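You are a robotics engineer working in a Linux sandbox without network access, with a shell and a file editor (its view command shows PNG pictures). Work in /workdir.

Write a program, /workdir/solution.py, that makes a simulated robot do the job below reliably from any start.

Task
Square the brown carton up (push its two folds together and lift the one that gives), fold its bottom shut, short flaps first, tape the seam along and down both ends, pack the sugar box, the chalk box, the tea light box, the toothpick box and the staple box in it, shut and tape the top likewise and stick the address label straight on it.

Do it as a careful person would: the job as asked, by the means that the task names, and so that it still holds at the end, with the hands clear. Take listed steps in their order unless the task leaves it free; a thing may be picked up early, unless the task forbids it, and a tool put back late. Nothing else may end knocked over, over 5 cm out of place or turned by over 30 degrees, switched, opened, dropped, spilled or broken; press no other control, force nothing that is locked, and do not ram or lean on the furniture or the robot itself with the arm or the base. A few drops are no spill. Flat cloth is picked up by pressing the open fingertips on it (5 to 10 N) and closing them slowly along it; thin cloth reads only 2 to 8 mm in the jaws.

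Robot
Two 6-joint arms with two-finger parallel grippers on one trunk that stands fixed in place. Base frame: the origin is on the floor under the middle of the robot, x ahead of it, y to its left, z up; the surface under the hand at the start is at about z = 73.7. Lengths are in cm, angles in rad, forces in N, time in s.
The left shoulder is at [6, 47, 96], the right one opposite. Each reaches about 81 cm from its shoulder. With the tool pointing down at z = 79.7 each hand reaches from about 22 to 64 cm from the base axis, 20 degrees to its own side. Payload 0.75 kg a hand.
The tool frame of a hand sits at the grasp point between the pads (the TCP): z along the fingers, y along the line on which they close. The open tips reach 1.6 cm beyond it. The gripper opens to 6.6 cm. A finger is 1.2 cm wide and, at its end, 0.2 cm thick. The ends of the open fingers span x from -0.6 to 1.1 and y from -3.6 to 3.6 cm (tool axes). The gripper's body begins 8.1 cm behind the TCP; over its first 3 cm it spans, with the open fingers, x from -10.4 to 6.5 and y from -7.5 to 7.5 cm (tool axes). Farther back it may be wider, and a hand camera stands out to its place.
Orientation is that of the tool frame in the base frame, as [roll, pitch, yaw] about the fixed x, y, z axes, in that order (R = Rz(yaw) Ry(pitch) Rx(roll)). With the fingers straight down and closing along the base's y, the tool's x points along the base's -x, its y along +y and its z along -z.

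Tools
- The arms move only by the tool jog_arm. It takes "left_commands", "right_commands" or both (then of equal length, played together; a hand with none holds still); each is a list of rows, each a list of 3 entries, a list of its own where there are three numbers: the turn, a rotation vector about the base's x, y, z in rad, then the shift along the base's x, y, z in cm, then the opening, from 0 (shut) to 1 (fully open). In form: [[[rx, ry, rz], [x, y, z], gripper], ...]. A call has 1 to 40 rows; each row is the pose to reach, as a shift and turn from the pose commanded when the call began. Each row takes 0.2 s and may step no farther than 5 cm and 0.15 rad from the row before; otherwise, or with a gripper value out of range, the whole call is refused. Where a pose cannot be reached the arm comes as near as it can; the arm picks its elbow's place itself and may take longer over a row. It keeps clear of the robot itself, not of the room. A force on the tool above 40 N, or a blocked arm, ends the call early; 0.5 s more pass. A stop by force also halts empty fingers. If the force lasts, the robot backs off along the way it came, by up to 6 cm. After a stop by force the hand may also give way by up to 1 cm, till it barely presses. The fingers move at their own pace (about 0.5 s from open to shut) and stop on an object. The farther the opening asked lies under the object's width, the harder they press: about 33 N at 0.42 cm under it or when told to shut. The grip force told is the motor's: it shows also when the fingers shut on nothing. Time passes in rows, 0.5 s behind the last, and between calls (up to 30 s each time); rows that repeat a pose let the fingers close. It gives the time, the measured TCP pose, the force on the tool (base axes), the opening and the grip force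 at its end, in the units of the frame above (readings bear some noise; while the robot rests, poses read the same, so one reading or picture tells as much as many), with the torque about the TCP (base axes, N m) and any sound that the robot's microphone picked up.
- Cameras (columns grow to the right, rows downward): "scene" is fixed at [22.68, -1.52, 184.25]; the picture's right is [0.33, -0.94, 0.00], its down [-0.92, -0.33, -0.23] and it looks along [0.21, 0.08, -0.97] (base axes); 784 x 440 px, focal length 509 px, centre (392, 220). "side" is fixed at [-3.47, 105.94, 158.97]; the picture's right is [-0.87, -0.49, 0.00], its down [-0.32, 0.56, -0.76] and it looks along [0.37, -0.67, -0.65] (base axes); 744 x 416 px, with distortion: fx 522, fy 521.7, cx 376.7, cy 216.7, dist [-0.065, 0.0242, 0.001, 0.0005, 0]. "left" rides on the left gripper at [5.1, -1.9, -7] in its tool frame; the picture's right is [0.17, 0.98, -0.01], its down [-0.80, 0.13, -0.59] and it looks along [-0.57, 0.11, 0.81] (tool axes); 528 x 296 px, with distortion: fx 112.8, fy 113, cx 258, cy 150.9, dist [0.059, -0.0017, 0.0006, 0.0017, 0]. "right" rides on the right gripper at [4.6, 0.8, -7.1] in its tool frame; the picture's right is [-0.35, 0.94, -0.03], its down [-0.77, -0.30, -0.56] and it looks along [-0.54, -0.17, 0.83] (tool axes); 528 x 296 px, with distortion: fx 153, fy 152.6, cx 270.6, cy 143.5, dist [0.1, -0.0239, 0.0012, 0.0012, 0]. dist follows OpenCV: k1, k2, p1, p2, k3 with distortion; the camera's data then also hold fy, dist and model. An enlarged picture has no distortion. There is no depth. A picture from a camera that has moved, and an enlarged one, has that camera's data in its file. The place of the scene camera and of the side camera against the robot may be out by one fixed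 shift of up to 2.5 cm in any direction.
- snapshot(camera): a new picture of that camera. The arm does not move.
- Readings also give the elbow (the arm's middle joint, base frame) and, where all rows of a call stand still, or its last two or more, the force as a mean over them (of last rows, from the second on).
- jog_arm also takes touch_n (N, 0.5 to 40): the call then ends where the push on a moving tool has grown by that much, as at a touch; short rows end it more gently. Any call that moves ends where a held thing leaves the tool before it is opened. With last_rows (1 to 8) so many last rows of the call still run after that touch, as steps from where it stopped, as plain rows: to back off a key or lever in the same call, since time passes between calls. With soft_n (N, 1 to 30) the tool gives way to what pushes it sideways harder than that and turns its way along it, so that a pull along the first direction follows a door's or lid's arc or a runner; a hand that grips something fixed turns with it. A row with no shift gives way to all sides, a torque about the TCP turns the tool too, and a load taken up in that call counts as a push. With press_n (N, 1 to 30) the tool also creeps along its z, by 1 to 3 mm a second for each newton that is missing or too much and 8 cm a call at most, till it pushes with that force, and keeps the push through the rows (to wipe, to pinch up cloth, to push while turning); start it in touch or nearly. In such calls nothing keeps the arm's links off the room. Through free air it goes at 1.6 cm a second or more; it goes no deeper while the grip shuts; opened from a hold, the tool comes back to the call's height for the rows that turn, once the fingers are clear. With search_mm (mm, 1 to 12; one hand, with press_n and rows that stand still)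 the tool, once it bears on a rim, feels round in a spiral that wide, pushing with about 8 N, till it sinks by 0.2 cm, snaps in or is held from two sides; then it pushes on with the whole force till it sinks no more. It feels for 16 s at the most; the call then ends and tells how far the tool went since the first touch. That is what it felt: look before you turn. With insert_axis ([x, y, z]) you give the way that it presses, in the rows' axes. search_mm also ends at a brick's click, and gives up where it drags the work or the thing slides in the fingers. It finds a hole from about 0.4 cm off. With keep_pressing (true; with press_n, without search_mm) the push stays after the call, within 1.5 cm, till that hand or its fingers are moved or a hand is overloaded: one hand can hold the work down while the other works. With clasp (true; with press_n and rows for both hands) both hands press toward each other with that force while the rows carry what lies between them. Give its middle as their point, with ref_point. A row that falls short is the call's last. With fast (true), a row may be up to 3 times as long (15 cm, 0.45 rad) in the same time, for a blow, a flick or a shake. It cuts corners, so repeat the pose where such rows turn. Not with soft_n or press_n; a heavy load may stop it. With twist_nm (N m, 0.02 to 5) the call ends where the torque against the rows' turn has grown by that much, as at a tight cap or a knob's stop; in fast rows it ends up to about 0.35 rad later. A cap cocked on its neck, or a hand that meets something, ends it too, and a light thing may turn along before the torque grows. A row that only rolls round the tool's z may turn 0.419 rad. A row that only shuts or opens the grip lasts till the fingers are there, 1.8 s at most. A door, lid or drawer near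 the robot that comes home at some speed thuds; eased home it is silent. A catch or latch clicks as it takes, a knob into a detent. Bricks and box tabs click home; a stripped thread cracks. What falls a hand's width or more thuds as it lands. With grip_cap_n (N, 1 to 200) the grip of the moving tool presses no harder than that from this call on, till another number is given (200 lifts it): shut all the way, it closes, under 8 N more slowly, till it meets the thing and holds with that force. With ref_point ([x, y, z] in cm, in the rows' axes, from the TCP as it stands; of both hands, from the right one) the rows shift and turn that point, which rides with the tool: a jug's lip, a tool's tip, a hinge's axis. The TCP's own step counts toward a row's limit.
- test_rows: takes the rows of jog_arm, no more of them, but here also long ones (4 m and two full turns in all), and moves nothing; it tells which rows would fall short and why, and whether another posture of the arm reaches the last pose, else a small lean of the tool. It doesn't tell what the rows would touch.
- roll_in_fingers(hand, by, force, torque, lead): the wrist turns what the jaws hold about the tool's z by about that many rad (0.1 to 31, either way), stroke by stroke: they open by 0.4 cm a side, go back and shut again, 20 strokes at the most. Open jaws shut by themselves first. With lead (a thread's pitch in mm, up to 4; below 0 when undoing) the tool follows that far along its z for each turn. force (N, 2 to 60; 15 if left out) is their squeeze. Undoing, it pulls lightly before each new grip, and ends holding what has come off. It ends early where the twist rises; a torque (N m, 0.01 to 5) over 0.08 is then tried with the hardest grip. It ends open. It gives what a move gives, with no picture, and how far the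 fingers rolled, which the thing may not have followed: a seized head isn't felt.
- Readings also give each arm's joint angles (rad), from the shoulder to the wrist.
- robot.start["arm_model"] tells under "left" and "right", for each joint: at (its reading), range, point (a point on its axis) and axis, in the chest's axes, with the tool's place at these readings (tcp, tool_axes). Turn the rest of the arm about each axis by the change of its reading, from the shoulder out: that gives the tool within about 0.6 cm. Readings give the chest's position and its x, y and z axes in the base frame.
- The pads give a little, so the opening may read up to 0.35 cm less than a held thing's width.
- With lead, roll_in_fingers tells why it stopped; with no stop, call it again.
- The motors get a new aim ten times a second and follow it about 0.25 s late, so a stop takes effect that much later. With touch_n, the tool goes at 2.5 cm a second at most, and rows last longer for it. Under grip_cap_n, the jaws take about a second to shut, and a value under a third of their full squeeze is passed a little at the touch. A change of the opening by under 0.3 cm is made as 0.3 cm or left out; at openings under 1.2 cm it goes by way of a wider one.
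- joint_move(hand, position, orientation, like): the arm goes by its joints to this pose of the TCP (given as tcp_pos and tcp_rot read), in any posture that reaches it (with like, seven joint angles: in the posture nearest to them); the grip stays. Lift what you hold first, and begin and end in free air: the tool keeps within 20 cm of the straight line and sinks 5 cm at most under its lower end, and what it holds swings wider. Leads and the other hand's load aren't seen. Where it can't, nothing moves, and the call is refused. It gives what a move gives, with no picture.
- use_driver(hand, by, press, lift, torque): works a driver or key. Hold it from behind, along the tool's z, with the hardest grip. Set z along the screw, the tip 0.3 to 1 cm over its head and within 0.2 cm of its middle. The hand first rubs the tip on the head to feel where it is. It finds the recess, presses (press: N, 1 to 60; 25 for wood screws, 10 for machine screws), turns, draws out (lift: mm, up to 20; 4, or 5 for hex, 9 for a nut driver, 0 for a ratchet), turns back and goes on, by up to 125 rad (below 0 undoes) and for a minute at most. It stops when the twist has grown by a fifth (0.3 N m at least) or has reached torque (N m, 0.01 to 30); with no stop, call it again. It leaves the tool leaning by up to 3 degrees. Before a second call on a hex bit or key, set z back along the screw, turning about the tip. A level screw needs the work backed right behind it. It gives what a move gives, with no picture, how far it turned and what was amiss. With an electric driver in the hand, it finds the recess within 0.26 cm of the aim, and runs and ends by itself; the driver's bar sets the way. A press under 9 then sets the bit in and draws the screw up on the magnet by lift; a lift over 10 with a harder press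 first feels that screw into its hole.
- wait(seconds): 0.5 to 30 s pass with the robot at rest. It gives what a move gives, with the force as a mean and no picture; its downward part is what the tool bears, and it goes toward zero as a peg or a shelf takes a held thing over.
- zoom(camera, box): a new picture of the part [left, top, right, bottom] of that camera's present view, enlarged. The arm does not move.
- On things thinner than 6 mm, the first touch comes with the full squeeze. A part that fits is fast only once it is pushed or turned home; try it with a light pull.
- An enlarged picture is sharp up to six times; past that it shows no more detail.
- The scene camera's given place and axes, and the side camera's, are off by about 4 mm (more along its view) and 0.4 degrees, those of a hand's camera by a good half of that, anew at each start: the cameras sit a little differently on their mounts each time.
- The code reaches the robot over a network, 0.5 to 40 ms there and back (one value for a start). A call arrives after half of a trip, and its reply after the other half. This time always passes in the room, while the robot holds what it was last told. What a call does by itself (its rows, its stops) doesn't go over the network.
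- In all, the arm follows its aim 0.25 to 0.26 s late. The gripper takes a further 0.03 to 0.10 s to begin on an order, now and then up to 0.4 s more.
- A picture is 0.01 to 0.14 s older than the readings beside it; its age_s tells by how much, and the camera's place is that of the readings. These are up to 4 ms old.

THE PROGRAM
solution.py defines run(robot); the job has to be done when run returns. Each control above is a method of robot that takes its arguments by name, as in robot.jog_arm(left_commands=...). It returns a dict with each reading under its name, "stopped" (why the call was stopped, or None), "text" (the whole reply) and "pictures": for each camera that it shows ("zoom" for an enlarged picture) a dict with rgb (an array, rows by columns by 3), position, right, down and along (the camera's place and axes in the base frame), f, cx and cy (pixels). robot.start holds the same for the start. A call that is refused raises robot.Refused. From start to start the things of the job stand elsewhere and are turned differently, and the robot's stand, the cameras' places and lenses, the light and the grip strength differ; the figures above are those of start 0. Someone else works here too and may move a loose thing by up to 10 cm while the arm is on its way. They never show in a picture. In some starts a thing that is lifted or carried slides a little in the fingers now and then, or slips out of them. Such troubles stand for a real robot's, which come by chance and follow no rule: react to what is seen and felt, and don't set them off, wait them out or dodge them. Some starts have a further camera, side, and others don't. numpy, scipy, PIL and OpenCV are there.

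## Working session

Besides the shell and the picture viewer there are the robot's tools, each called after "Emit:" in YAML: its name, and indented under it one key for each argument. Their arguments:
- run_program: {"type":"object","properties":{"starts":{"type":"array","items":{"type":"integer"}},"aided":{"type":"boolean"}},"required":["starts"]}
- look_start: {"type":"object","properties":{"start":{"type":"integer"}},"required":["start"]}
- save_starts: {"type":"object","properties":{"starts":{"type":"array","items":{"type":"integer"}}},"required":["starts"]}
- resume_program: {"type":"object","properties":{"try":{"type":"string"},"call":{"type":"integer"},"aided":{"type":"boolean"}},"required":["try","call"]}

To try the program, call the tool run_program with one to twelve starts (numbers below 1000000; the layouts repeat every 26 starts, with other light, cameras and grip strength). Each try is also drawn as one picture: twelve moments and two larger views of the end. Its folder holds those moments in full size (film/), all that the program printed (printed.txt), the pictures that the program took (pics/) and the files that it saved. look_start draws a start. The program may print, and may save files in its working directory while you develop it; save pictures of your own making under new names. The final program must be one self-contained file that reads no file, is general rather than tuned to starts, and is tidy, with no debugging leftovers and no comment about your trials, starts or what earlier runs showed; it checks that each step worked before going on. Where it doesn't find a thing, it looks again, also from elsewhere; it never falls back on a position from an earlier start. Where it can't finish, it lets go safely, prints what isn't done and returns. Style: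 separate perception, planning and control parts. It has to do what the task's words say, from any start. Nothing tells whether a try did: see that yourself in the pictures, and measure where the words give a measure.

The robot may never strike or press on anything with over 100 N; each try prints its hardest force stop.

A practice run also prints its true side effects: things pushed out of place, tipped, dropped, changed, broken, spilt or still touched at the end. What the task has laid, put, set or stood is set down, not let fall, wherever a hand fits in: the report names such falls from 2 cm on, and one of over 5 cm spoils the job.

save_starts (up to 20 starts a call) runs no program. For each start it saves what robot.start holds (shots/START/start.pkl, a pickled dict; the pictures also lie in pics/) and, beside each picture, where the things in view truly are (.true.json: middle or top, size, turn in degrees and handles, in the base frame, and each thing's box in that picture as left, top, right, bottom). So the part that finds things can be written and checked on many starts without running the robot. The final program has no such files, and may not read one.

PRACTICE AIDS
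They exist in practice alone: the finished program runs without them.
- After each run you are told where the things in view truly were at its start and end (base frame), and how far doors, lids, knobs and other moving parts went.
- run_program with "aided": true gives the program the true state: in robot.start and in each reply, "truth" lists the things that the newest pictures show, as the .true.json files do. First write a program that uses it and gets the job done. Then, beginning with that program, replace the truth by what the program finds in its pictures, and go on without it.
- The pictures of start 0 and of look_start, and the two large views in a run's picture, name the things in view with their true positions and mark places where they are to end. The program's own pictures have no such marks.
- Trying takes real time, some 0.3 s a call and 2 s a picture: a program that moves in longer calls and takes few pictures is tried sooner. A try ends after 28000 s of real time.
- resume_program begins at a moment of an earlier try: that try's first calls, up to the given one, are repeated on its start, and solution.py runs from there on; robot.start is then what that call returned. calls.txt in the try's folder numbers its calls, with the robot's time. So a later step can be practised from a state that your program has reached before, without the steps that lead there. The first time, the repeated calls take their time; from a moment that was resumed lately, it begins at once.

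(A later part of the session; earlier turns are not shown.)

Emit:
run_program:
  starts: [1100,1101,1102,1103,1104,1105,1106,1107,1108,1109,1110,1111]

```text
start 1100: the program ran to its end; ended at 1725 s after 856 calls; force stops 0; side effects: none; picture: runs/169_start1100/film.png
truly, at the start (base frame, cm): brown carton middle [41.4, 16.9, 74.8], turned -95.0 degrees; sugar box middle [42.0, 39.1, 76.5], turned 71.0 degrees; brown carton inside top [36.9, 17.2, 82.5], turned -95.0 degrees; chalk box middle [69.9, 18.6, 75.8], turned -6.0 degrees; tea light box middle [60.2, 28.2, 76.4], turned -22.0 degrees; toothpick box middle [73.2, 31.4, 76.4], turned 80.0 degrees; staple box middle [54.7, 52.5, 76.0], turned 83.0 degrees; address label middle [40.7, -36.8, 82.2], turned -79.0 degrees; brown carton back bottom flap middle [31.3, 2.7, 75.8], turned to 0.0 degrees (shut 90.0, open 0.0); brown carton back wall middle [40.2, 2.0, 75.8], turned to 178.0 degrees (shut 90.0, open 0.0); brown carton back top flap middle [49.1, 1.3, 75.8], turned to 0.0 degrees (shut 90.0, open 0.0); brown carton front bottom flap middle [32.5, 17.6, 74.8], turned to 0.0 degrees (shut 90.0, open 0.0); brown carton left bottom flap middle [33.1, 20.6, 75.5], turned to 0.0 degrees (shut 90.0, open 0.0); brown carton left wall middle [41.6, 19.9, 75.5], turned to 2.0 degrees (shut 90.0, open 0.0); red tape gun middle [50.5, -19.9, 77.6], turned -18.0 degrees; brown carton front top flap middle [50.2, 16.2, 74.8], turned to 0.0 degrees (shut 90.0, open 0.0)
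truly, at the end (base frame, cm): brown carton middle [45.3, 10.5, 79.9], turned -36.0 degrees; sugar box middle [40.1, 3.5, 76.8], turned -127.0 degrees; brown carton inside top [40.8, 4.3, 75.4], turned -36.0 degrees; chalk box middle [40.2, 3.7, 79.7], turned -126.0 degrees; tea light box middle [45.3, -0.6, 77.1], turned -128.0 degrees; toothpick box middle [33.5, 8.0, 77.1], turned 53.0 degrees; staple box middle [41.8, 5.5, 82.1], turned -125.0 degrees; address label middle [38.8, 2.2, 85.2], turned 53.0 degrees
truly, parts that move: brown carton back bottom flap turns from 90 (shut) to 0 (open) degrees: 0 at the start, -1.2 to 90.3 on the way, 90 at the end; brown carton back wall turns from 90 (shut) to 0 (open) degrees: 178 at the start, 45 to 178 on the way, 90 at the end; brown carton back top flap turns from 90 (shut) to 0 (open) degrees: 0 at the start, -98.2 to 90.3 on the way, 90.3 at the end; brown carton front bottom flap turns from 90 (shut) to 0 (open) degrees: 0 at the start, 0 to 90.3 on the way, 90 at the end; brown carton left bottom flap turns from 90 (shut) to 0 (open) degrees: 0 at the start, -12.7 to 127.8 on the way, 89.7 at the end; brown carton left wall turns from 90 (shut) to 0 (open) degrees: 2 at the start, 2 to 135 on the way, 90 at the end; brown carton front top flap turns from 90 (shut) to 0 (open) degrees: 0 at the start, -4.8 to 90.3 on the way, 90.2 at the end; brown carton left top flap turns from 90 (shut) to 0 (open) degrees: 0 at the start, -13.5 to 126.6 on the way, 90 at the end
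Trying again: the fold did not give.
Trying again: stopped in row 5 (left hand): the held thing left the tool.
The carton is packed, taped and labelled.

start 1101: the program ran to its end; ended at 1844 s after 897 calls; force stops 0; side effects: none; picture: runs/169_start1101/film.png
truly, at the start (base frame, cm): sugar box middle [60.5, 15.3, 75.8], turned -80.0 degrees; brown carton inside top [38.1, 0.4, 81.8], turned -87.0 degrees; chalk box middle [50.8, 35.6, 75.1], turned 78.0 degrees; tea light box middle [50.6, 21.2, 75.7], turned -54.0 degrees; toothpick box middle [32.3, 40.1, 75.7], turned -104.0 degrees; staple box middle [37.3, 17.7, 75.3], turned 85.0 degrees; address label middle [43.9, -49.4, 81.5], turned -87.0 degrees; brown carton front bottom flap middle [33.7, 0.2, 74.1], turned to 0.0 degrees (shut 90.0, open 0.0); brown carton left bottom flap middle [33.9, 3.3, 74.8], turned to 0.0 degrees (shut 90.0, open 0.0); brown carton back bottom flap middle [34.4, -14.7, 75.1], turned to 0.0 degrees (shut 90.0, open 0.0); brown carton left wall middle [42.4, 3.6, 74.8], turned to 2.0 degrees (shut 90.0, open 0.0); brown carton back wall middle [43.3, -14.3, 75.1], turned to 178.0 degrees (shut 90.0, open 0.0); brown carton right wall middle [43.4, -17.4, 74.4], turned to 2.0 degrees (shut 90.0, open 0.0); brown carton left top flap middle [50.9, 4.0, 74.8], turned to 0.0 degrees (shut 90.0, open 0.0); brown carton front top flap middle [51.4, 1.0, 74.1], turned to 0.0 degrees (shut 90.0, open 0.0); brown carton back top flap middle [52.1, -13.9, 75.1], turned to 0.0 degrees (shut 90.0, open 0.0)
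truly, at the end (base frame, cm): sugar box middle [38.7, 4.1, 76.1], turned -128.0 degrees; brown carton inside top [39.9, 4.9, 74.7], turned -38.0 degrees; chalk box middle [39.3, 4.5, 79.0], turned 52.0 degrees; tea light box middle [44.5, 0.9, 76.4], turned -128.0 degrees; toothpick box middle [32.8, 9.2, 76.4], turned 51.0 degrees; staple box middle [40.7, 6.4, 81.4], turned 52.0 degrees; address label middle [38.2, 2.1, 84.5], turned 53.0 degrees
truly, parts that move: brown carton front bottom flap turns from 90 (shut) to 0 (open) degrees: 0 at the start, 0 to 90.3 on the way, 90 at the end; brown carton left bottom flap turns from 90 (shut) to 0 (open) degrees: 0 at the start, -14.2 to 124.5 on the way, 89.7 at the end; brown carton back bottom flap turns from 90 (shut) to 0 (open) degrees: 0 at the start, -1.5 to 90.3 on the way, 90 at the end; brown carton left wall turns from 90 (shut) to 0 (open) degrees: 2 at the start, 2 to 135 on the way, 91.2 at the end; brown carton back wall turns from 90 (shut) to 0 (open) degrees: 178 at the start, 45 to 178 on the way, 88.8 at the end; brown carton right wall turns from 90 (shut) to 0 (open) degrees: 2 at the start, 2 to 135 on the way, 91.2 at the end; brown carton left top flap turns from 90 (shut) to 0 (open) degrees: 0 at the start, -11.7 to 123.9 on the way, 89.9 at the end; brown carton front top flap turns from 90 (shut) to 0 (open) degrees: 0 at the start, -5.3 to 90.3 on the way, 90.2 at the end
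Trying again: the tape has snapped before its end.
The carton is packed, taped and labelled.

start 1102: the program ran to its end; ended at 1569 s after 730 calls; force stops 0; side effects: none; picture: runs/169_start1102/film.png
truly, at the start (base frame, cm): brown carton middle [42.8, 8.5, 73.3], turned -78.0 degrees; sugar box middle [31.8, 25.1, 75.0], turned -107.0 degrees; brown carton inside top [38.4, 7.6, 81.0], turned -78.0 degrees; chalk box middle [52.9, 37.6, 74.3], turned -176.0 degrees; tea light box middle [41.7, 33.7, 74.9], turned -143.0 degrees; toothpick box middle [62.5, 31.6, 74.9], turned -102.0 degrees; staple box middle [61.5, 11.0, 74.5], turned 57.0 degrees; address label middle [42.5, -43.3, 80.7], turned -78.0 degrees; brown carton back bottom flap middle [37.2, -8.0, 74.3], turned to 0.0 degrees (shut 90.0, open 0.0); brown carton front bottom flap middle [34.1, 6.7, 73.3], turned to 0.0 degrees (shut 90.0, open 0.0); brown carton back wall middle [45.9, -6.1, 74.3], turned to 178.0 degrees (shut 90.0, open 0.0); brown carton left bottom flap middle [33.9, 9.7, 74.0], turned to 0.0 degrees (shut 90.0, open 0.0); brown carton left wall middle [42.2, 11.5, 74.0], turned to 2.0 degrees (shut 90.0, open 0.0); brown carton back top flap middle [54.6, -4.3, 74.3], turned to 0.0 degrees (shut 90.0, open 0.0); brown carton front top flap middle [51.5, 10.4, 73.3], turned to 0.0 degrees (shut 90.0, open 0.0); brown carton left top flap middle [50.5, 13.3, 74.0], turned to 0.0 degrees (shut 90.0, open 0.0)
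truly, at the end (base frame, cm): brown carton middle [45.5, 10.8, 78.4], turned -40.0 degrees; sugar box middle [39.7, 4.3, 75.3], turned -130.0 degrees; brown carton inside top [40.6, 4.9, 73.9], turned -40.0 degrees; chalk box middle [40.3, 4.7, 78.2], turned 50.0 degrees; tea light box middle [46.0, -0.1, 75.6], turned 55.0 degrees; toothpick box middle [34.5, 9.5, 75.6], turned -134.0 degrees; staple box middle [41.5, 5.8, 80.6], turned 50.0 degrees; address label middle [38.3, 3.1, 83.7], turned 50.0 degrees
truly, parts that move: brown carton back bottom flap turns from 90 (shut) to 0 (open) degrees: 0 at the start, -1.5 to 90.3 on the way, 90 at the end; brown carton front bottom flap turns from 90 (shut) to 0 (open) degrees: 0 at the start, 0 to 90.3 on the way, 90 at the end; brown carton back wall turns from 90 (shut) to 0 (open) degrees: 178 at the start, 45 to 178 on the way, 89.2 at the end; brown carton left bottom flap turns from 90 (shut) to 0 (open) degrees: 0 at the start, -15.2 to 124.1 on the way, 89.7 at the end; brown carton left wall turns from 90 (shut) to 0 (open) degrees: 2 at the start, 2 to 135 on the way, 90.8 at the end; brown carton back top flap turns from 90 (shut) to 0 (open) degrees: 0 at the start, -97.2 to 90.3 on the way, 90.3 at the end; brown carton front top flap turns from 90 (shut) to 0 (open) degrees: 0 at the start, -4.6 to 90.3 on the way, 90.2 at the end; brown carton left top flap turns from 90 (shut) to 0 (open) degrees: 0 at the start, -13.3 to 125 on the way, 90 at the end
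The carton is packed, taped and labelled.

start 1103: the program ran to its end; ended at 1579 s after 777 calls; force stops 0; side effects: none; picture: runs/169_start1103/film.png
truly, at the start (base frame, cm): brown carton middle [42.0, 7.6, 74.3], turned -97.0 degrees; sugar box middle [54.4, 48.4, 76.0], turned -65.0 degrees; brown carton inside top [37.6, 8.1, 82.0], turned -97.0 degrees; chalk box middle [47.6, 29.0, 75.3], turned -57.0 degrees; tea light box middle [63.1, 10.0, 75.9], turned 108.0 degrees; toothpick box middle [38.4, 37.5, 75.9], turned 22.0 degrees; staple box middle [61.8, 30.2, 75.5], turned 144.0 degrees; address label middle [53.1, -44.1, 81.7], turned -101.0 degrees; brown carton back bottom flap middle [31.4, -6.2, 75.3], turned to 0.0 degrees (shut 90.0, open 0.0); brown carton left wall middle [42.4, 10.6, 75.0], turned to 2.0 degrees (shut 90.0, open 0.0); brown carton back wall middle [40.2, -7.3, 75.3], turned to 178.0 degrees (shut 90.0, open 0.0); brown carton left top flap middle [50.8, 9.5, 75.0], turned to 0.0 degrees (shut 90.0, open 0.0); brown carton left bottom flap middle [33.9, 11.6, 75.0], turned to 0.0 degrees (shut 90.0, open 0.0); brown carton front bottom flap middle [33.2, 8.6, 74.3], turned to 0.0 degrees (shut 90.0, open 0.0); brown carton front top flap middle [50.8, 6.5, 74.3], turned to 0.0 degrees (shut 90.0, open 0.0); brown carton back top flap middle [49.0, -8.4, 75.3], turned to 0.0 degrees (shut 90.0, open 0.0)
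truly, at the end (base frame, cm): brown carton middle [45.8, 10.7, 79.4], turned -35.0 degrees; sugar box middle [40.3, 3.7, 76.3], turned -124.0 degrees; brown carton inside top [41.5, 4.4, 74.9], turned -35.0 degrees; chalk box middle [41.0, 4.3, 79.2], turned -124.0 degrees; tea light box middle [46.4, 0.1, 76.6], turned 56.0 degrees; toothpick box middle [34.3, 8.0, 76.6], turned -124.0 degrees; staple box middle [42.1, 6.3, 81.6], turned -126.0 degrees; address label middle [39.9, 1.6, 84.7], turned 58.0 degrees
truly, parts that move: brown carton back bottom flap turns from 90 (shut) to 0 (open) degrees: 0 at the start, 0 to 90.3 on the way, 90 at the end; brown carton left wall turns from 90 (shut) to 0 (open) degrees: 2 at the start, 2 to 135 on the way, 91.7 at the end; brown carton back wall turns from 90 (shut) to 0 (open) degrees: 178 at the start, 45 to 178 on the way, 88.3 at the end; brown carton left top flap turns from 90 (shut) to 0 (open) degrees: 0 at the start, -13.1 to 126.4 on the way, 90 at the end; brown carton left bottom flap turns from 90 (shut) to 0 (open) degrees: 0 at the start, -14.7 to 129.1 on the way, 89.7 at the end; brown carton front bottom flap turns from 90 (shut) to 0 (open) degrees: 0 at the start, 0 to 90.3 on the way, 90 at the end; brown carton front top flap turns from 90 (shut) to 0 (open) degrees: 0 at the start, -5 to 90.3 on the way, 90.2 at the end; brown carton back top flap turns from 90 (shut) to 0 (open) degrees: 0 at the start, -95.8 to 90.3 on the way, 90.3 at the end
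The carton is packed, taped and labelled.

start 1104: the program ran to its end; ended at 1634 s after 728 calls; force stops 0; side effects: none; picture: runs/169_start1104/film.png
truly, at the start (base frame, cm): brown carton middle [35.1, 17.1, 73.9], turned -79.0 degrees; sugar box middle [29.8, 56.0, 75.5], turned -147.0 degrees; brown carton inside top [30.7, 16.2, 81.5], turned -79.0 degrees; chalk box middle [54.5, 22.0, 74.8], turned 103.0 degrees; tea light box middle [43.4, 36.7, 75.4], turned -80.0 degrees; toothpick box middle [51.1, 37.8, 75.4], turned 133.0 degrees; staple box middle [42.9, 48.6, 75.0], turned 112.0 degrees; address label middle [45.9, -31.3, 81.2], turned -82.0 degrees; brown carton back wall middle [38.0, 2.4, 74.8], turned to 178.0 degrees (shut 90.0, open 0.0); brown carton back bottom flap middle [29.3, 0.7, 74.8], turned to 0.0 degrees (shut 90.0, open 0.0); brown carton back top flap middle [46.7, 4.1, 74.8], turned to 0.0 degrees (shut 90.0, open 0.0); red tape gun middle [44.3, -17.6, 76.6], turned 22.0 degrees; brown carton front bottom flap middle [26.3, 15.4, 73.9], turned to 0.0 degrees (shut 90.0, open 0.0); brown carton left wall middle [34.5, 20.1, 74.5], turned to 2.0 degrees (shut 90.0, open 0.0); brown carton left bottom flap middle [26.1, 18.4, 74.5], turned to 0.0 degrees (shut 90.0, open 0.0); brown carton front top flap middle [43.8, 18.8, 73.9], turned to 0.0 degrees (shut 90.0, open 0.0)
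truly, at the end (base frame, cm): brown carton middle [45.9, 17.5, 78.9], turned -41.0 degrees; sugar box middle [40.4, 11.3, 75.8], turned 50.0 degrees; brown carton inside top [40.9, 11.7, 74.5], turned -41.0 degrees; chalk box middle [40.4, 11.3, 78.7], turned 50.0 degrees; tea light box middle [45.6, 7.2, 76.1], turned -129.0 degrees; toothpick box middle [34.0, 16.2, 76.1], turned 47.0 degrees; staple box middle [42.0, 13.0, 81.1], turned 51.0 degrees; address label middle [38.8, 9.3, 84.2], turned 49.0 degrees
truly, parts that move: brown carton back wall turns from 90 (shut) to 0 (open) degrees: 178 at the start, 45 to 178 on the way, 89.4 at the end; brown carton back bottom flap turns from 90 (shut) to 0 (open) degrees: 0 at the start, -1.5 to 90.3 on the way, 90 at the end; brown carton back top flap turns from 90 (shut) to 0 (open) degrees: 0 at the start, -99.2 to 90.3 on the way, 90.3 at the end; brown carton front bottom flap turns from 90 (shut) to 0 (open) degrees: 0 at the start, 0 to 90.3 on the way, 90 at the end; brown carton left wall turns from 90 (shut) to 0 (open) degrees: 2 at the start, 2 to 135 on the way, 90.6 at the end; brown carton left bottom flap turns from 90 (shut) to 0 (open) degrees: 0 at the start, -14.5 to 128 on the way, 89.7 at the end; brown carton front top flap turns from 90 (shut) to 0 (open) degrees: 0 at the start, -4.9 to 90.3 on the way, 90.2 at the end; brown carton left top flap turns from 90 (shut) to 0 (open) degrees: 0 at the start, -13.2 to 126.1 on the way, 90 at the end
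The carton is packed, taped and labelled.

start 1105: the program ran to its end; ended at 1547 s after 767 calls; force stops 0; side effects: none; picture: runs/169_start1105/film.png
truly, at the start (base frame, cm): brown carton middle [45.8, 6.3, 74.3], turned -92.0 degrees; sugar box middle [59.3, 35.3, 76.0], turned -153.0 degrees; brown carton inside top [41.4, 6.4, 82.0], turned -92.0 degrees; chalk box middle [45.0, 36.5, 75.3], turned -11.0 degrees; tea light box middle [64.6, 24.2, 75.9], turned -24.0 degrees; toothpick box middle [44.9, 26.9, 75.9], turned 89.0 degrees; staple box middle [40.8, 43.8, 75.5], turned -166.0 degrees; address label middle [42.9, -43.7, 81.7], turned -92.0 degrees; brown carton back bottom flap middle [36.4, -8.4, 75.2], turned to 0.0 degrees (shut 90.0, open 0.0); brown carton left bottom flap middle [37.4, 9.6, 75.0], turned to 0.0 degrees (shut 90.0, open 0.0); brown carton left wall middle [45.9, 9.3, 75.0], turned to 2.0 degrees (shut 90.0, open 0.0); brown carton front bottom flap middle [36.9, 6.6, 74.3], turned to 0.0 degrees (shut 90.0, open 0.0); brown carton back wall middle [45.2, -8.7, 75.2], turned to 178.0 degrees (shut 90.0, open 0.0); brown carton left top flap middle [54.4, 8.9, 75.0], turned to 0.0 degrees (shut 90.0, open 0.0); brown carton front top flap middle [54.7, 5.9, 74.3], turned to 0.0 degrees (shut 90.0, open 0.0); brown carton back top flap middle [54.1, -9.1, 75.2], turned to 0.0 degrees (shut 90.0, open 0.0)
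truly, at the end (base frame, cm): brown carton middle [45.6, 13.0, 79.4], turned -32.0 degrees; sugar box middle [40.7, 5.9, 76.3], turned 57.0 degrees; brown carton inside top [41.5, 6.5, 74.9], turned -32.0 degrees; chalk box middle [40.9, 6.2, 79.2], turned -123.0 degrees; tea light box middle [45.7, 1.7, 76.6], turned -128.0 degrees; toothpick box middle [33.9, 10.0, 76.6], turned 56.0 degrees; staple box middle [41.8, 7.7, 81.6], turned 57.0 degrees; address label middle [39.7, 4.1, 84.6], turned 56.0 degrees
truly, parts that move: brown carton back bottom flap turns from 90 (shut) to 0 (open) degrees: 0 at the start, -0.6 to 90.3 on the way, 90 at the end; brown carton left bottom flap turns from 90 (shut) to 0 (open) degrees: 0 at the start, -13.5 to 129 on the way, 89.7 at the end; brown carton left wall turns from 90 (shut) to 0 (open) degrees: 2 at the start, 2 to 135 on the way, 91.9 at the end; brown carton front bottom flap turns from 90 (shut) to 0 (open) degrees: 0 at the start, -0.9 to 90.3 on the way, 90 at the end; brown carton back wall turns from 90 (shut) to 0 (open) degrees: 178 at the start, 45 to 178 on the way, 88.1 at the end; brown carton left top flap turns from 90 (shut) to 0 (open) degrees: 0 at the start, -12.6 to 124.7 on the way, 90 at the end; brown carton front top flap turns from 90 (shut) to 0 (open) degrees: 0 at the start, -5.3 to 90.3 on the way, 90.2 at the end; brown carton back top flap turns from 90 (shut) to 0 (open) degrees: 0 at the start, -95.4 to 90.3 on the way, 90.3 at the end
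The carton is packed, taped and labelled.

start 1106: the program ran to its end; ended at 1553 s after 791 calls; force stops 0; side effects: none; picture: runs/169_start1106/film.png
truly, at the start (base frame, cm): brown carton middle [43.1, 7.3, 74.1], turned -103.0 degrees; sugar box middle [61.7, 14.7, 75.7], turned -65.0 degrees; brown carton inside top [38.8, 8.3, 81.8], turned -103.0 degrees; chalk box middle [55.7, 49.0, 75.0], turned 105.0 degrees; tea light box middle [50.8, 22.9, 75.6], turned -112.0 degrees; toothpick box middle [54.8, 34.8, 75.6], turned -123.0 degrees; staple box middle [42.2, 31.5, 75.2], turned 32.0 degrees; address label middle [35.7, -41.6, 81.4], turned -137.0 degrees; brown carton back bottom flap middle [31.2, -5.4, 75.0], turned to 0.0 degrees (shut 90.0, open 0.0); brown carton back wall middle [39.8, -7.3, 75.0], turned to 178.0 degrees (shut 90.0, open 0.0); brown carton front bottom flap middle [34.4, 9.2, 74.1], turned to 0.0 degrees (shut 90.0, open 0.0); brown carton left bottom flap middle [35.5, 12.1, 74.8], turned to 0.0 degrees (shut 90.0, open 0.0); brown carton back top flap middle [48.5, -9.3, 75.0], turned to 0.0 degrees (shut 90.0, open 0.0); brown carton left wall middle [43.8, 10.2, 74.8], turned to 2.0 degrees (shut 90.0, open 0.0); red tape gun middle [40.6, -25.5, 76.8], turned -34.0 degrees; brown carton left top flap middle [52.1, 8.4, 74.8], turned to 0.0 degrees (shut 90.0, open 0.0)
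truly, at the end (base frame, cm): brown carton middle [46.4, 10.4, 79.2], turned -37.0 degrees; sugar box middle [41.0, 4.2, 76.1], turned -127.0 degrees; brown carton inside top [41.7, 4.3, 74.7], turned -37.0 degrees; chalk box middle [41.2, 4.2, 79.0], turned 53.0 degrees; tea light box middle [46.5, 0.1, 76.3], turned -125.0 degrees; toothpick box middle [34.9, 9.0, 76.4], turned 52.0 degrees; staple box middle [42.6, 5.8, 81.4], turned -127.0 degrees; address label middle [40.2, 1.8, 84.4], turned 52.0 degrees
truly, parts that move: brown carton back bottom flap turns from 90 (shut) to 0 (open) degrees: 0 at the start, -1.2 to 90.3 on the way, 90 at the end; brown carton back wall turns from 90 (shut) to 0 (open) degrees: 178 at the start, 45 to 178 on the way, 89.1 at the end; brown carton front bottom flap turns from 90 (shut) to 0 (open) degrees: 0 at the start, 0 to 90.3 on the way, 90 at the end; brown carton left bottom flap turns from 90 (shut) to 0 (open) degrees: 0 at the start, -13.4 to 129.6 on the way, 89.7 at the end; brown carton back top flap turns from 90 (shut) to 0 (open) degrees: 0 at the start, -97.5 to 90.3 on the way, 90.3 at the end; brown carton left wall turns from 90 (shut) to 0 (open) degrees: 2 at the start, 2 to 135 on the way, 90.9 at the end; brown carton left top flap turns from 90 (shut) to 0 (open) degrees: 0 at the start, -12.6 to 129.8 on the way, 90 at the end; brown carton front top flap turns from 90 (shut) to 0 (open) degrees: 0 at the start, -5.1 to 90.3 on the way, 90.2 at the end
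Trying again: stopped in row 1 (left hand): the held thing left the tool.
The carton is packed, taped and labelled.

start 1107: the program ran to its end; ended at 1676 s after 797 calls; force stops 0; side effects: none; picture: runs/169_start1107/film.png
truly, at the start (base frame, cm): brown carton middle [43.0, 25.5, 74.7], turned -85.0 degrees; sugar box middle [26.9, 59.3, 76.3], turned -95.0 degrees; brown carton inside top [38.6, 25.1, 82.3], turned -85.0 degrees; chalk box middle [51.5, 45.1, 75.6], turned -98.0 degrees; tea light box middle [28.4, 46.0, 76.2], turned -94.0 degrees; toothpick box middle [37.6, 54.4, 76.2], turned -74.0 degrees; staple box middle [24.7, 34.6, 75.8], turned 108.0 degrees; address label middle [44.2, -26.7, 82.0], turned -90.0 degrees; brown carton back bottom flap middle [35.5, 9.8, 75.6], turned to 0.0 degrees (shut 90.0, open 0.0); brown carton back wall middle [44.3, 10.6, 75.6], turned to 178.0 degrees (shut 90.0, open 0.0); red tape gun middle [49.5, -9.5, 77.4], turned 9.0 degrees; brown carton front bottom flap middle [34.2, 24.7, 74.7], turned to 0.0 degrees (shut 90.0, open 0.0); brown carton back top flap middle [53.2, 11.3, 75.6], turned to 0.0 degrees (shut 90.0, open 0.0); brown carton left bottom flap middle [34.3, 27.8, 75.3], turned to 0.0 degrees (shut 90.0, open 0.0); brown carton left wall middle [42.8, 28.5, 75.3], turned to 2.0 degrees (shut 90.0, open 0.0); label feeder middle [46.8, -26.7, 78.2], turned -90.0 degrees
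truly, at the end (base frame, cm): brown carton middle [46.0, 16.7, 79.7], turned -36.0 degrees; sugar box middle [40.9, 10.3, 76.6], turned 54.0 degrees; brown carton inside top [41.5, 10.5, 75.3], turned -36.0 degrees; chalk box middle [41.2, 10.3, 79.5], turned 54.0 degrees; tea light box middle [46.4, 6.1, 76.9], turned 55.0 degrees; toothpick box middle [34.3, 14.7, 76.9], turned -128.0 degrees; staple box middle [42.4, 12.1, 81.9], turned 56.0 degrees; address label middle [39.8, 7.9, 85.0], turned 55.0 degrees
truly, parts that move: brown carton back bottom flap turns from 90 (shut) to 0 (open) degrees: 0 at the start, -1.5 to 90.3 on the way, 90 at the end; brown carton back wall turns from 90 (shut) to 0 (open) degrees: 178 at the start, 45 to 178 on the way, 88.6 at the end; brown carton front bottom flap turns from 90 (shut) to 0 (open) degrees: 0 at the start, 0 to 90.3 on the way, 90 at the end; brown carton back top flap turns from 90 (shut) to 0 (open) degrees: 0 at the start, -96.9 to 90.3 on the way, 90.3 at the end; brown carton left bottom flap turns from 90 (shut) to 0 (open) degrees: 0 at the start, -12.9 to 125.4 on the way, 89.7 at the end; brown carton left wall turns from 90 (shut) to 0 (open) degrees: 2 at the start, 2 to 135 on the way, 91.4 at the end; brown carton front top flap turns from 90 (shut) to 0 (open) degrees: 0 at the start, -5.2 to 90.3 on the way, 90.2 at the end; brown carton left top flap turns from 90 (shut) to 0 (open) degrees: 0 at the start, -12.6 to 122.6 on the way, 90 at the end
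The carton is packed, taped and labelled.

start 1108: the program ran to its end; ended at 1580 s after 776 calls; force stops 0; side effects: none; picture: runs/169_start1108/film.png
truly, at the start (base frame, cm): brown carton middle [47.4, 14.0, 73.3], turned -100.0 degrees; sugar box middle [67.3, 17.7, 74.9], turned 91.0 degrees; brown carton inside top [43.0, 14.7, 80.9], turned -100.0 degrees; chalk box middle [39.8, 37.4, 74.2], turned 96.0 degrees; tea light box middle [31.5, 13.1, 74.8], turned 86.0 degrees; toothpick box middle [34.0, 28.6, 74.8], turned -34.0 degrees; staple box middle [52.9, 45.8, 74.4], turned -88.0 degrees; address label middle [55.0, -39.7, 80.6], turned -110.0 degrees; brown carton back bottom flap middle [36.1, 0.6, 74.2], turned to 0.0 degrees (shut 90.0, open 0.0); brown carton back wall middle [44.9, -0.8, 74.2], turned to 178.0 degrees (shut 90.0, open 0.0); brown carton back top flap middle [53.6, -2.3, 74.2], turned to 0.0 degrees (shut 90.0, open 0.0); brown carton front bottom flap middle [38.6, 15.4, 73.3], turned to 0.0 degrees (shut 90.0, open 0.0); brown carton left bottom flap middle [39.5, 18.3, 73.9], turned to 0.0 degrees (shut 90.0, open 0.0); red tape gun middle [45.4, -24.2, 76.0], turned 10.0 degrees; brown carton left wall middle [47.9, 16.9, 73.9], turned to 2.0 degrees (shut 90.0, open 0.0); brown carton front top flap middle [56.1, 12.5, 73.3], turned to 0.0 degrees (shut 90.0, open 0.0)
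truly, at the end (base frame, cm): brown carton middle [45.0, 10.3, 78.3], turned -40.0 degrees; sugar box middle [39.6, 4.2, 75.2], turned -130.0 degrees; brown carton inside top [40.1, 4.4, 73.9], turned -40.0 degrees; chalk box middle [39.3, 4.5, 78.1], turned 50.0 degrees; tea light box middle [44.2, -0.3, 75.5], turned 40.0 degrees; toothpick box middle [33.4, 8.8, 75.5], turned -129.0 degrees; staple box middle [41.1, 6.1, 80.5], turned -130.0 degrees; address label middle [37.9, 1.6, 83.6], turned 55.0 degrees
truly, parts that move: brown carton back bottom flap turns from 90 (shut) to 0 (open) degrees: 0 at the start, -0.2 to 90.3 on the way, 90 at the end; brown carton back wall turns from 90 (shut) to 0 (open) degrees: 178 at the start, 45 to 178 on the way, 91 at the end; brown carton back top flap turns from 90 (shut) to 0 (open) degrees: 0 at the start, -96 to 90.3 on the way, 90.3 at the end; brown carton front bottom flap turns from 90 (shut) to 0 (open) degrees: 0 at the start, 0 to 90.3 on the way, 90 at the end; brown carton left bottom flap turns from 90 (shut) to 0 (open) degrees: 0 at the start, -14.2 to 124.1 on the way, 89.7 at the end; brown carton left wall turns from 90 (shut) to 0 (open) degrees: 2 at the start, 2 to 135 on the way, 89 at the end; brown carton front top flap turns from 90 (shut) to 0 (open) degrees: 0 at the start, -4.8 to 90.3 on the way, 90.2 at the end; brown carton right wall turns from 90 (shut) to 0 (open) degrees: 2 at the start, 2 to 135 on the way, 89 at the end
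Trying again: the fingers missed the tape gun.
The carton is packed, taped and labelled.

start 1109: the program ran to its end; ended at 1484 s after 741 calls; force stops 0; side effects: none; picture: runs/169_start1109/film.png
truly, at the start (base frame, cm): brown carton middle [45.7, 2.5, 73.9], turned -80.0 degrees; sugar box middle [64.3, 25.3, 75.6], turned -65.0 degrees; brown carton inside top [41.3, 1.7, 81.6], turned -80.0 degrees; chalk box middle [52.6, 22.8, 74.9], turned -86.0 degrees; tea light box middle [45.8, 31.1, 75.5], turned -101.0 degrees; toothpick box middle [40.5, 44.0, 75.5], turned -41.0 degrees; staple box middle [55.0, 42.6, 75.1], turned 52.0 degrees; address label middle [52.6, -49.5, 81.3], turned -108.0 degrees; brown carton front bottom flap middle [36.9, 0.9, 73.9], turned to 0.0 degrees (shut 90.0, open 0.0); brown carton left bottom flap middle [36.8, 3.9, 74.6], turned to 0.0 degrees (shut 90.0, open 0.0); brown carton back bottom flap middle [39.6, -13.9, 74.9], turned to 0.0 degrees (shut 90.0, open 0.0); brown carton left wall middle [45.1, 5.4, 74.6], turned to 2.0 degrees (shut 90.0, open 0.0); brown carton back wall middle [48.3, -12.3, 74.9], turned to 178.0 degrees (shut 90.0, open 0.0); brown carton left top flap middle [53.5, 7.0, 74.6], turned to 0.0 degrees (shut 90.0, open 0.0); brown carton front top flap middle [54.4, 4.1, 73.9], turned to 0.0 degrees (shut 90.0, open 0.0); brown carton back top flap middle [57.1, -10.7, 74.9], turned to 0.0 degrees (shut 90.0, open 0.0)
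truly, at the end (base frame, cm): brown carton middle [47.1, 9.9, 79.0], turned -40.0 degrees; sugar box middle [41.5, 3.2, 75.9], turned -130.0 degrees; brown carton inside top [42.2, 4.0, 74.5], turned -40.0 degrees; chalk box middle [42.0, 4.2, 78.8], turned -130.0 degrees; tea light box middle [47.4, -0.6, 76.2], turned -129.0 degrees; toothpick box middle [36.2, 9.3, 76.2], turned -129.0 degrees; staple box middle [43.1, 5.6, 81.2], turned -128.0 degrees; address label middle [41.0, 1.2, 84.3], turned 51.0 degrees
truly, parts that move: brown carton front bottom flap turns from 90 (shut) to 0 (open) degrees: 0 at the start, 0 to 90.3 on the way, 90 at the end; brown carton left bottom flap turns from 90 (shut) to 0 (open) degrees: 0 at the start, -12.7 to 130.5 on the way, 89.7 at the end; brown carton back bottom flap turns from 90 (shut) to 0 (open) degrees: 0 at the start, -1.3 to 90.3 on the way, 90 at the end; brown carton left wall turns from 90 (shut) to 0 (open) degrees: 2 at the start, 2 to 135 on the way, 89.3 at the end; brown carton back wall turns from 90 (shut) to 0 (open) degrees: 178 at the start, 45 to 178 on the way, 90.7 at the end; brown carton left top flap turns from 90 (shut) to 0 (open) degrees: 0 at the start, -13.4 to 128.2 on the way, 90 at the end; brown carton front top flap turns from 90 (shut) to 0 (open) degrees: 0 at the start, -4.7 to 90.3 on the way, 90.2 at the end; brown carton back top flap turns from 90 (shut) to 0 (open) degrees: 0 at the start, -98.2 to 90.3 on the way, 90.3 at the end
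The carton is packed, taped and labelled.

start 1110: the program ran to its end; ended at 3641 s after 1555 calls; force stops 0; side effects: none; picture: runs/169_start1110/film.png
truly, at the start (base frame, cm): brown carton middle [46.1, 15.1, 74.9], turned -104.0 degrees; sugar box middle [58.1, 31.8, 76.5], turned 43.0 degrees; brown carton inside top [41.8, 16.2, 82.6], turned -104.0 degrees; chalk box middle [65.6, 15.1, 75.8], turned 61.0 degrees; tea light box middle [50.9, 48.5, 76.4], turned -110.0 degrees; toothpick box middle [45.1, 36.9, 76.4], turned 15.0 degrees; staple box middle [64.5, 41.4, 76.0], turned -37.0 degrees; address label middle [41.4, -36.5, 82.2], turned -104.0 degrees; brown carton back bottom flap middle [33.9, 2.7, 75.8], turned to 0.0 degrees (shut 90.0, open 0.0); brown carton back wall middle [42.5, 0.5, 75.8], turned to 178.0 degrees (shut 90.0, open 0.0); red tape gun middle [38.6, -18.1, 77.6], turned 13.0 degrees; brown carton back top flap middle [51.1, -1.6, 75.8], turned to 0.0 degrees (shut 90.0, open 0.0); brown carton front bottom flap middle [37.5, 17.2, 74.9], turned to 0.0 degrees (shut 90.0, open 0.0); brown carton left bottom flap middle [38.6, 20.1, 75.5], turned to 0.0 degrees (shut 90.0, open 0.0); brown carton left wall middle [46.9, 18.0, 75.5], turned to 2.0 degrees (shut 90.0, open 0.0); brown carton front top flap middle [54.8, 12.9, 74.9], turned to 0.0 degrees (shut 90.0, open 0.0)
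truly, at the end (base frame, cm): brown carton middle [45.7, 15.7, 80.0], turned -36.0 degrees; sugar box middle [40.7, 9.5, 76.9], turned -125.0 degrees; brown carton inside top [41.1, 9.5, 75.5], turned -36.0 degrees; chalk box middle [40.8, 9.4, 79.8], turned 54.0 degrees; tea light box middle [45.3, 5.2, 77.1], turned 54.0 degrees; toothpick box middle [34.3, 14.0, 77.1], turned 55.0 degrees; staple box middle [42.0, 10.9, 82.2], turned 53.0 degrees; address label middle [38.6, 6.9, 85.2], turned 56.0 degrees; red tape gun middle [42.9, -47.1, 79.7], turned -3.0 degrees; label feeder middle [43.8, -37.1, 78.5], turned -105.0 degrees
truly, parts that move: brown carton back bottom flap turns from 90 (shut) to 0 (open) degrees: 0 at the start, -0.3 to 90.3 on the way, 90 at the end; brown carton back wall turns from 90 (shut) to 0 (open) degrees: 178 at the start, 45 to 178 on the way, 88.4 at the end; brown carton back top flap turns from 90 (shut) to 0 (open) degrees: 0 at the start, -94.9 to 90.3 on the way, 90.3 at the end; brown carton front bottom flap turns from 90 (shut) to 0 (open) degrees: 0 at the start, 0 to 90.3 on the way, 90 at the end; brown carton left bottom flap turns from 90 (shut) to 0 (open) degrees: 0 at the start, -12.5 to 127.6 on the way, 89.7 at the end; brown carton left wall turns from 90 (shut) to 0 (open) degrees: 2 at the start, 2 to 135 on the way, 91.6 at the end; brown carton front top flap turns from 90 (shut) to 0 (open) degrees: 0 at the start, -5.1 to 90.3 on the way, 90.2 at the end; brown carton left top flap turns from 90 (shut) to 0 (open) degrees: 0 at the start, -13.4 to 125.9 on the way, 90 at the end
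Trying again: stopped in row 6 (left hand): the held thing left the tool.
Trying again: stopped in row 5 (right hand): the held thing left the tool.
Trying again: the tape gun is not where it was seen.
Trying again: the tape gun is not where it was seen.
Trying again: the tape gun is not where it was seen.
Stopped: the tape gun is not where it was seen. Not done: put the tape gun back.

start 1111: the program ran to its end; ended at 1776 s after 823 calls; force stops 0; side effects: none; picture: runs/169_start1111/film.png
truly, at the start (base frame, cm): brown carton middle [40.2, 15.2, 73.3], turned -78.0 degrees; sugar box middle [34.7, 46.0, 74.9], turned 119.0 degrees; brown carton inside top [35.8, 14.3, 81.0], turned -78.0 degrees; chalk box middle [47.5, 35.4, 74.2], turned 5.0 degrees; tea light box middle [24.8, 46.2, 74.8], turned -142.0 degrees; toothpick box middle [22.0, 31.8, 74.8], turned -83.0 degrees; staple box middle [36.3, 29.1, 74.4], turned -114.0 degrees; address label middle [49.9, -34.1, 80.7], turned -86.0 degrees; brown carton back bottom flap middle [34.7, -1.3, 74.2], turned to 0.0 degrees (shut 90.0, open 0.0); brown carton front bottom flap middle [31.5, 13.3, 73.3], turned to 0.0 degrees (shut 90.0, open 0.0); brown carton left bottom flap middle [31.2, 16.3, 74.0], turned to 0.0 degrees (shut 90.0, open 0.0); brown carton back wall middle [43.4, 0.6, 74.2], turned to 178.0 degrees (shut 90.0, open 0.0); brown carton left wall middle [39.5, 18.1, 74.0], turned to 2.0 degrees (shut 90.0, open 0.0); brown carton back top flap middle [52.0, 2.4, 74.2], turned to 0.0 degrees (shut 90.0, open 0.0); brown carton front top flap middle [48.9, 17.1, 73.3], turned to 0.0 degrees (shut 90.0, open 0.0); brown carton left top flap middle [47.8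, 19.9, 74.0], turned to 0.0 degrees (shut 90.0, open 0.0)
truly, at the end (base frame, cm): brown carton middle [46.5, 12.8, 78.4], turned -37.0 degrees; sugar box middle [41.2, 5.9, 75.3], turned 54.0 degrees; brown carton inside top [41.9, 6.7, 73.9], turned -37.0 degrees; chalk box middle [41.7, 6.2, 78.2], turned -126.0 degrees; tea light box middle [46.5, 1.5, 75.6], turned -125.0 degrees; toothpick box middle [34.9, 10.5, 75.6], turned -127.0 degrees; staple box middle [42.6, 7.6, 80.6], turned -125.0 degrees; address label middle [40.2, 4.2, 83.6], turned 54.0 degrees
truly, parts that move: brown carton back bottom flap turns from 90 (shut) to 0 (open) degrees: 0 at the start, -2.5 to 90.3 on the way, 90 at the end; brown carton front bottom flap turns from 90 (shut) to 0 (open) degrees: 0 at the start, -0.3 to 90.3 on the way, 90 at the end; brown carton left bottom flap turns from 90 (shut) to 0 (open) degrees: 0 at the start, -14.8 to 123.3 on the way, 89.7 at the end; brown carton back wall turns from 90 (shut) to 0 (open) degrees: 178 at the start, 45 to 178 on the way, 90.2 at the end; brown carton left wall turns from 90 (shut) to 0 (open) degrees: 2 at the start, 2 to 135 on the way, 89.8 at the end; brown carton back top flap turns from 90 (shut) to 0 (open) degrees: 0 at the start, -98.4 to 90.3 on the way, 90.2 at the end; brown carton front top flap turns from 90 (shut) to 0 (open) degrees: 0 at the start, -5.1 to 90.3 on the way, 90.2 at the end; brown carton left top flap turns from 90 (shut) to 0 (open) degrees: 0 at the start, -13.7 to 121.5 on the way, 89.9 at the end
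Trying again: the fold did not give.
Trying again: stopped in row 1 (left hand): the held thing left the tool.
The carton is packed, taped and labelled.
```

```bash
cd /workdir; ls; ls runs | tail -15; cat /tmp/a.py; cmp solution.py dev/solution_run169.py && echo same
```

```text
__pycache__
dev
exp
pics
runs
shots
solution.py
src
start0
view
168_start1097
168_start1098
168_start1099
169_start1100
169_start1101
169_start1102
169_start1103
169_start1104
169_start1105
169_start1106
169_start1107
169_start1108
169_start1109
169_start1110
169_start1111
import glob,json,numpy as np,cv2
from PIL import Image
ims=[]
for d in sorted(glob.glob('/workdir/runs/163_*')):
    best=None
    for f in sorted(glob.glob(d+'/pics/*_zoom.json'),key=lambda s:int(s.split('/')[-1].split('_')[0]))[-30:]:
        c=json.load(open(f))
        pos=np.array(c['position'])
        if pos[2]<130: continue
        im=np.array(Image.open(f[:-4]+'png').convert('RGB'))
        a=np.radians(52); U,V=np.meshgrid(np.arange(-13,13,.125),np.arange(17,-17,-.125))
        P=np.dstack([40.9+U*np.cos(a)-V*np.sin(a),4.4+U*np.sin(a)+V*np.cos(a),0*U+84.6])-pos
        s=P@np.array([c['right'],c['down'],c['along']]).T
        u=(c['cx']+c['f']*s[...,0]/s[...,2]).astype('f4'); v=(c['cy']+c['f']*s[...,1]/s[...,2]).astype('f4')
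        o=cv2.remap(im,u,v,0)
        best=o if best is None else np.where(o.any(2,keepdims=True),o,best)
    best=(255*(best/np.percentile(best,99.5)).clip(0,1)**.8).astype('u1'); cv2.putText(best,d[-4:],(3,14),0,.5,(255,255,0),1); ims.append(best)
Image.fromarray(np.vstack([np.hstack(ims[:6]),np.hstack(ims[6:])])).save('/workdir/view/ends163.png')
L=[np.array(Image.open(f)) for f in sorted(glob.glob('/workdir/runs/16[02]_*/v*_legs.png'))]
L=[np.pad(x,((0,3),(0,254-x.shape[1]),(0,0))) for x in L][:20]
Image.fromarray(np.vstack([np.hstack(L[i:i+5]) for i in range(0,20,5)])).save('/workdir/view/legs160.png')
same
```

```bash
cd /workdir; sed -e 's/163/169/g' /tmp/a.py | head -n 18 > /tmp/a169.py; python3 /tmp/a169.py; ls -la view/ends169.png; ls runs/169_start1110 runs/169_start1110/film; cat runs/169_start1110/printed.txt; ls runs/169_start1110/pics | wc -l
```

```text
-rw-r--r-- 1 agent agent 972852 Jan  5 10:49 view/ends169.png
runs/169_start1110:
calls.txt
film
film.png
pics
printed.txt
solution.py

runs/169_start1110/film:
00_0s.png
01_70s.png
02_185s.png
03_305s.png
04_492s.png
05_928s.png
06_1163s.png
07_1592s.png
08_1974s.png
09_2439s.png
10_3334s.png
11_3641s.png
Trying again: stopped in row 6 (left hand): the held thing left the tool.
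Trying again: stopped in row 5 (right hand): the held thing left the tool.
Trying again: the tape gun is not where it was seen.
Trying again: the tape gun is not where it was seen.
Trying again: the tape gun is not where it was seen.
Stopped: the tape gun is not where it was seen. Not done: put the tape gun back.
1122
```

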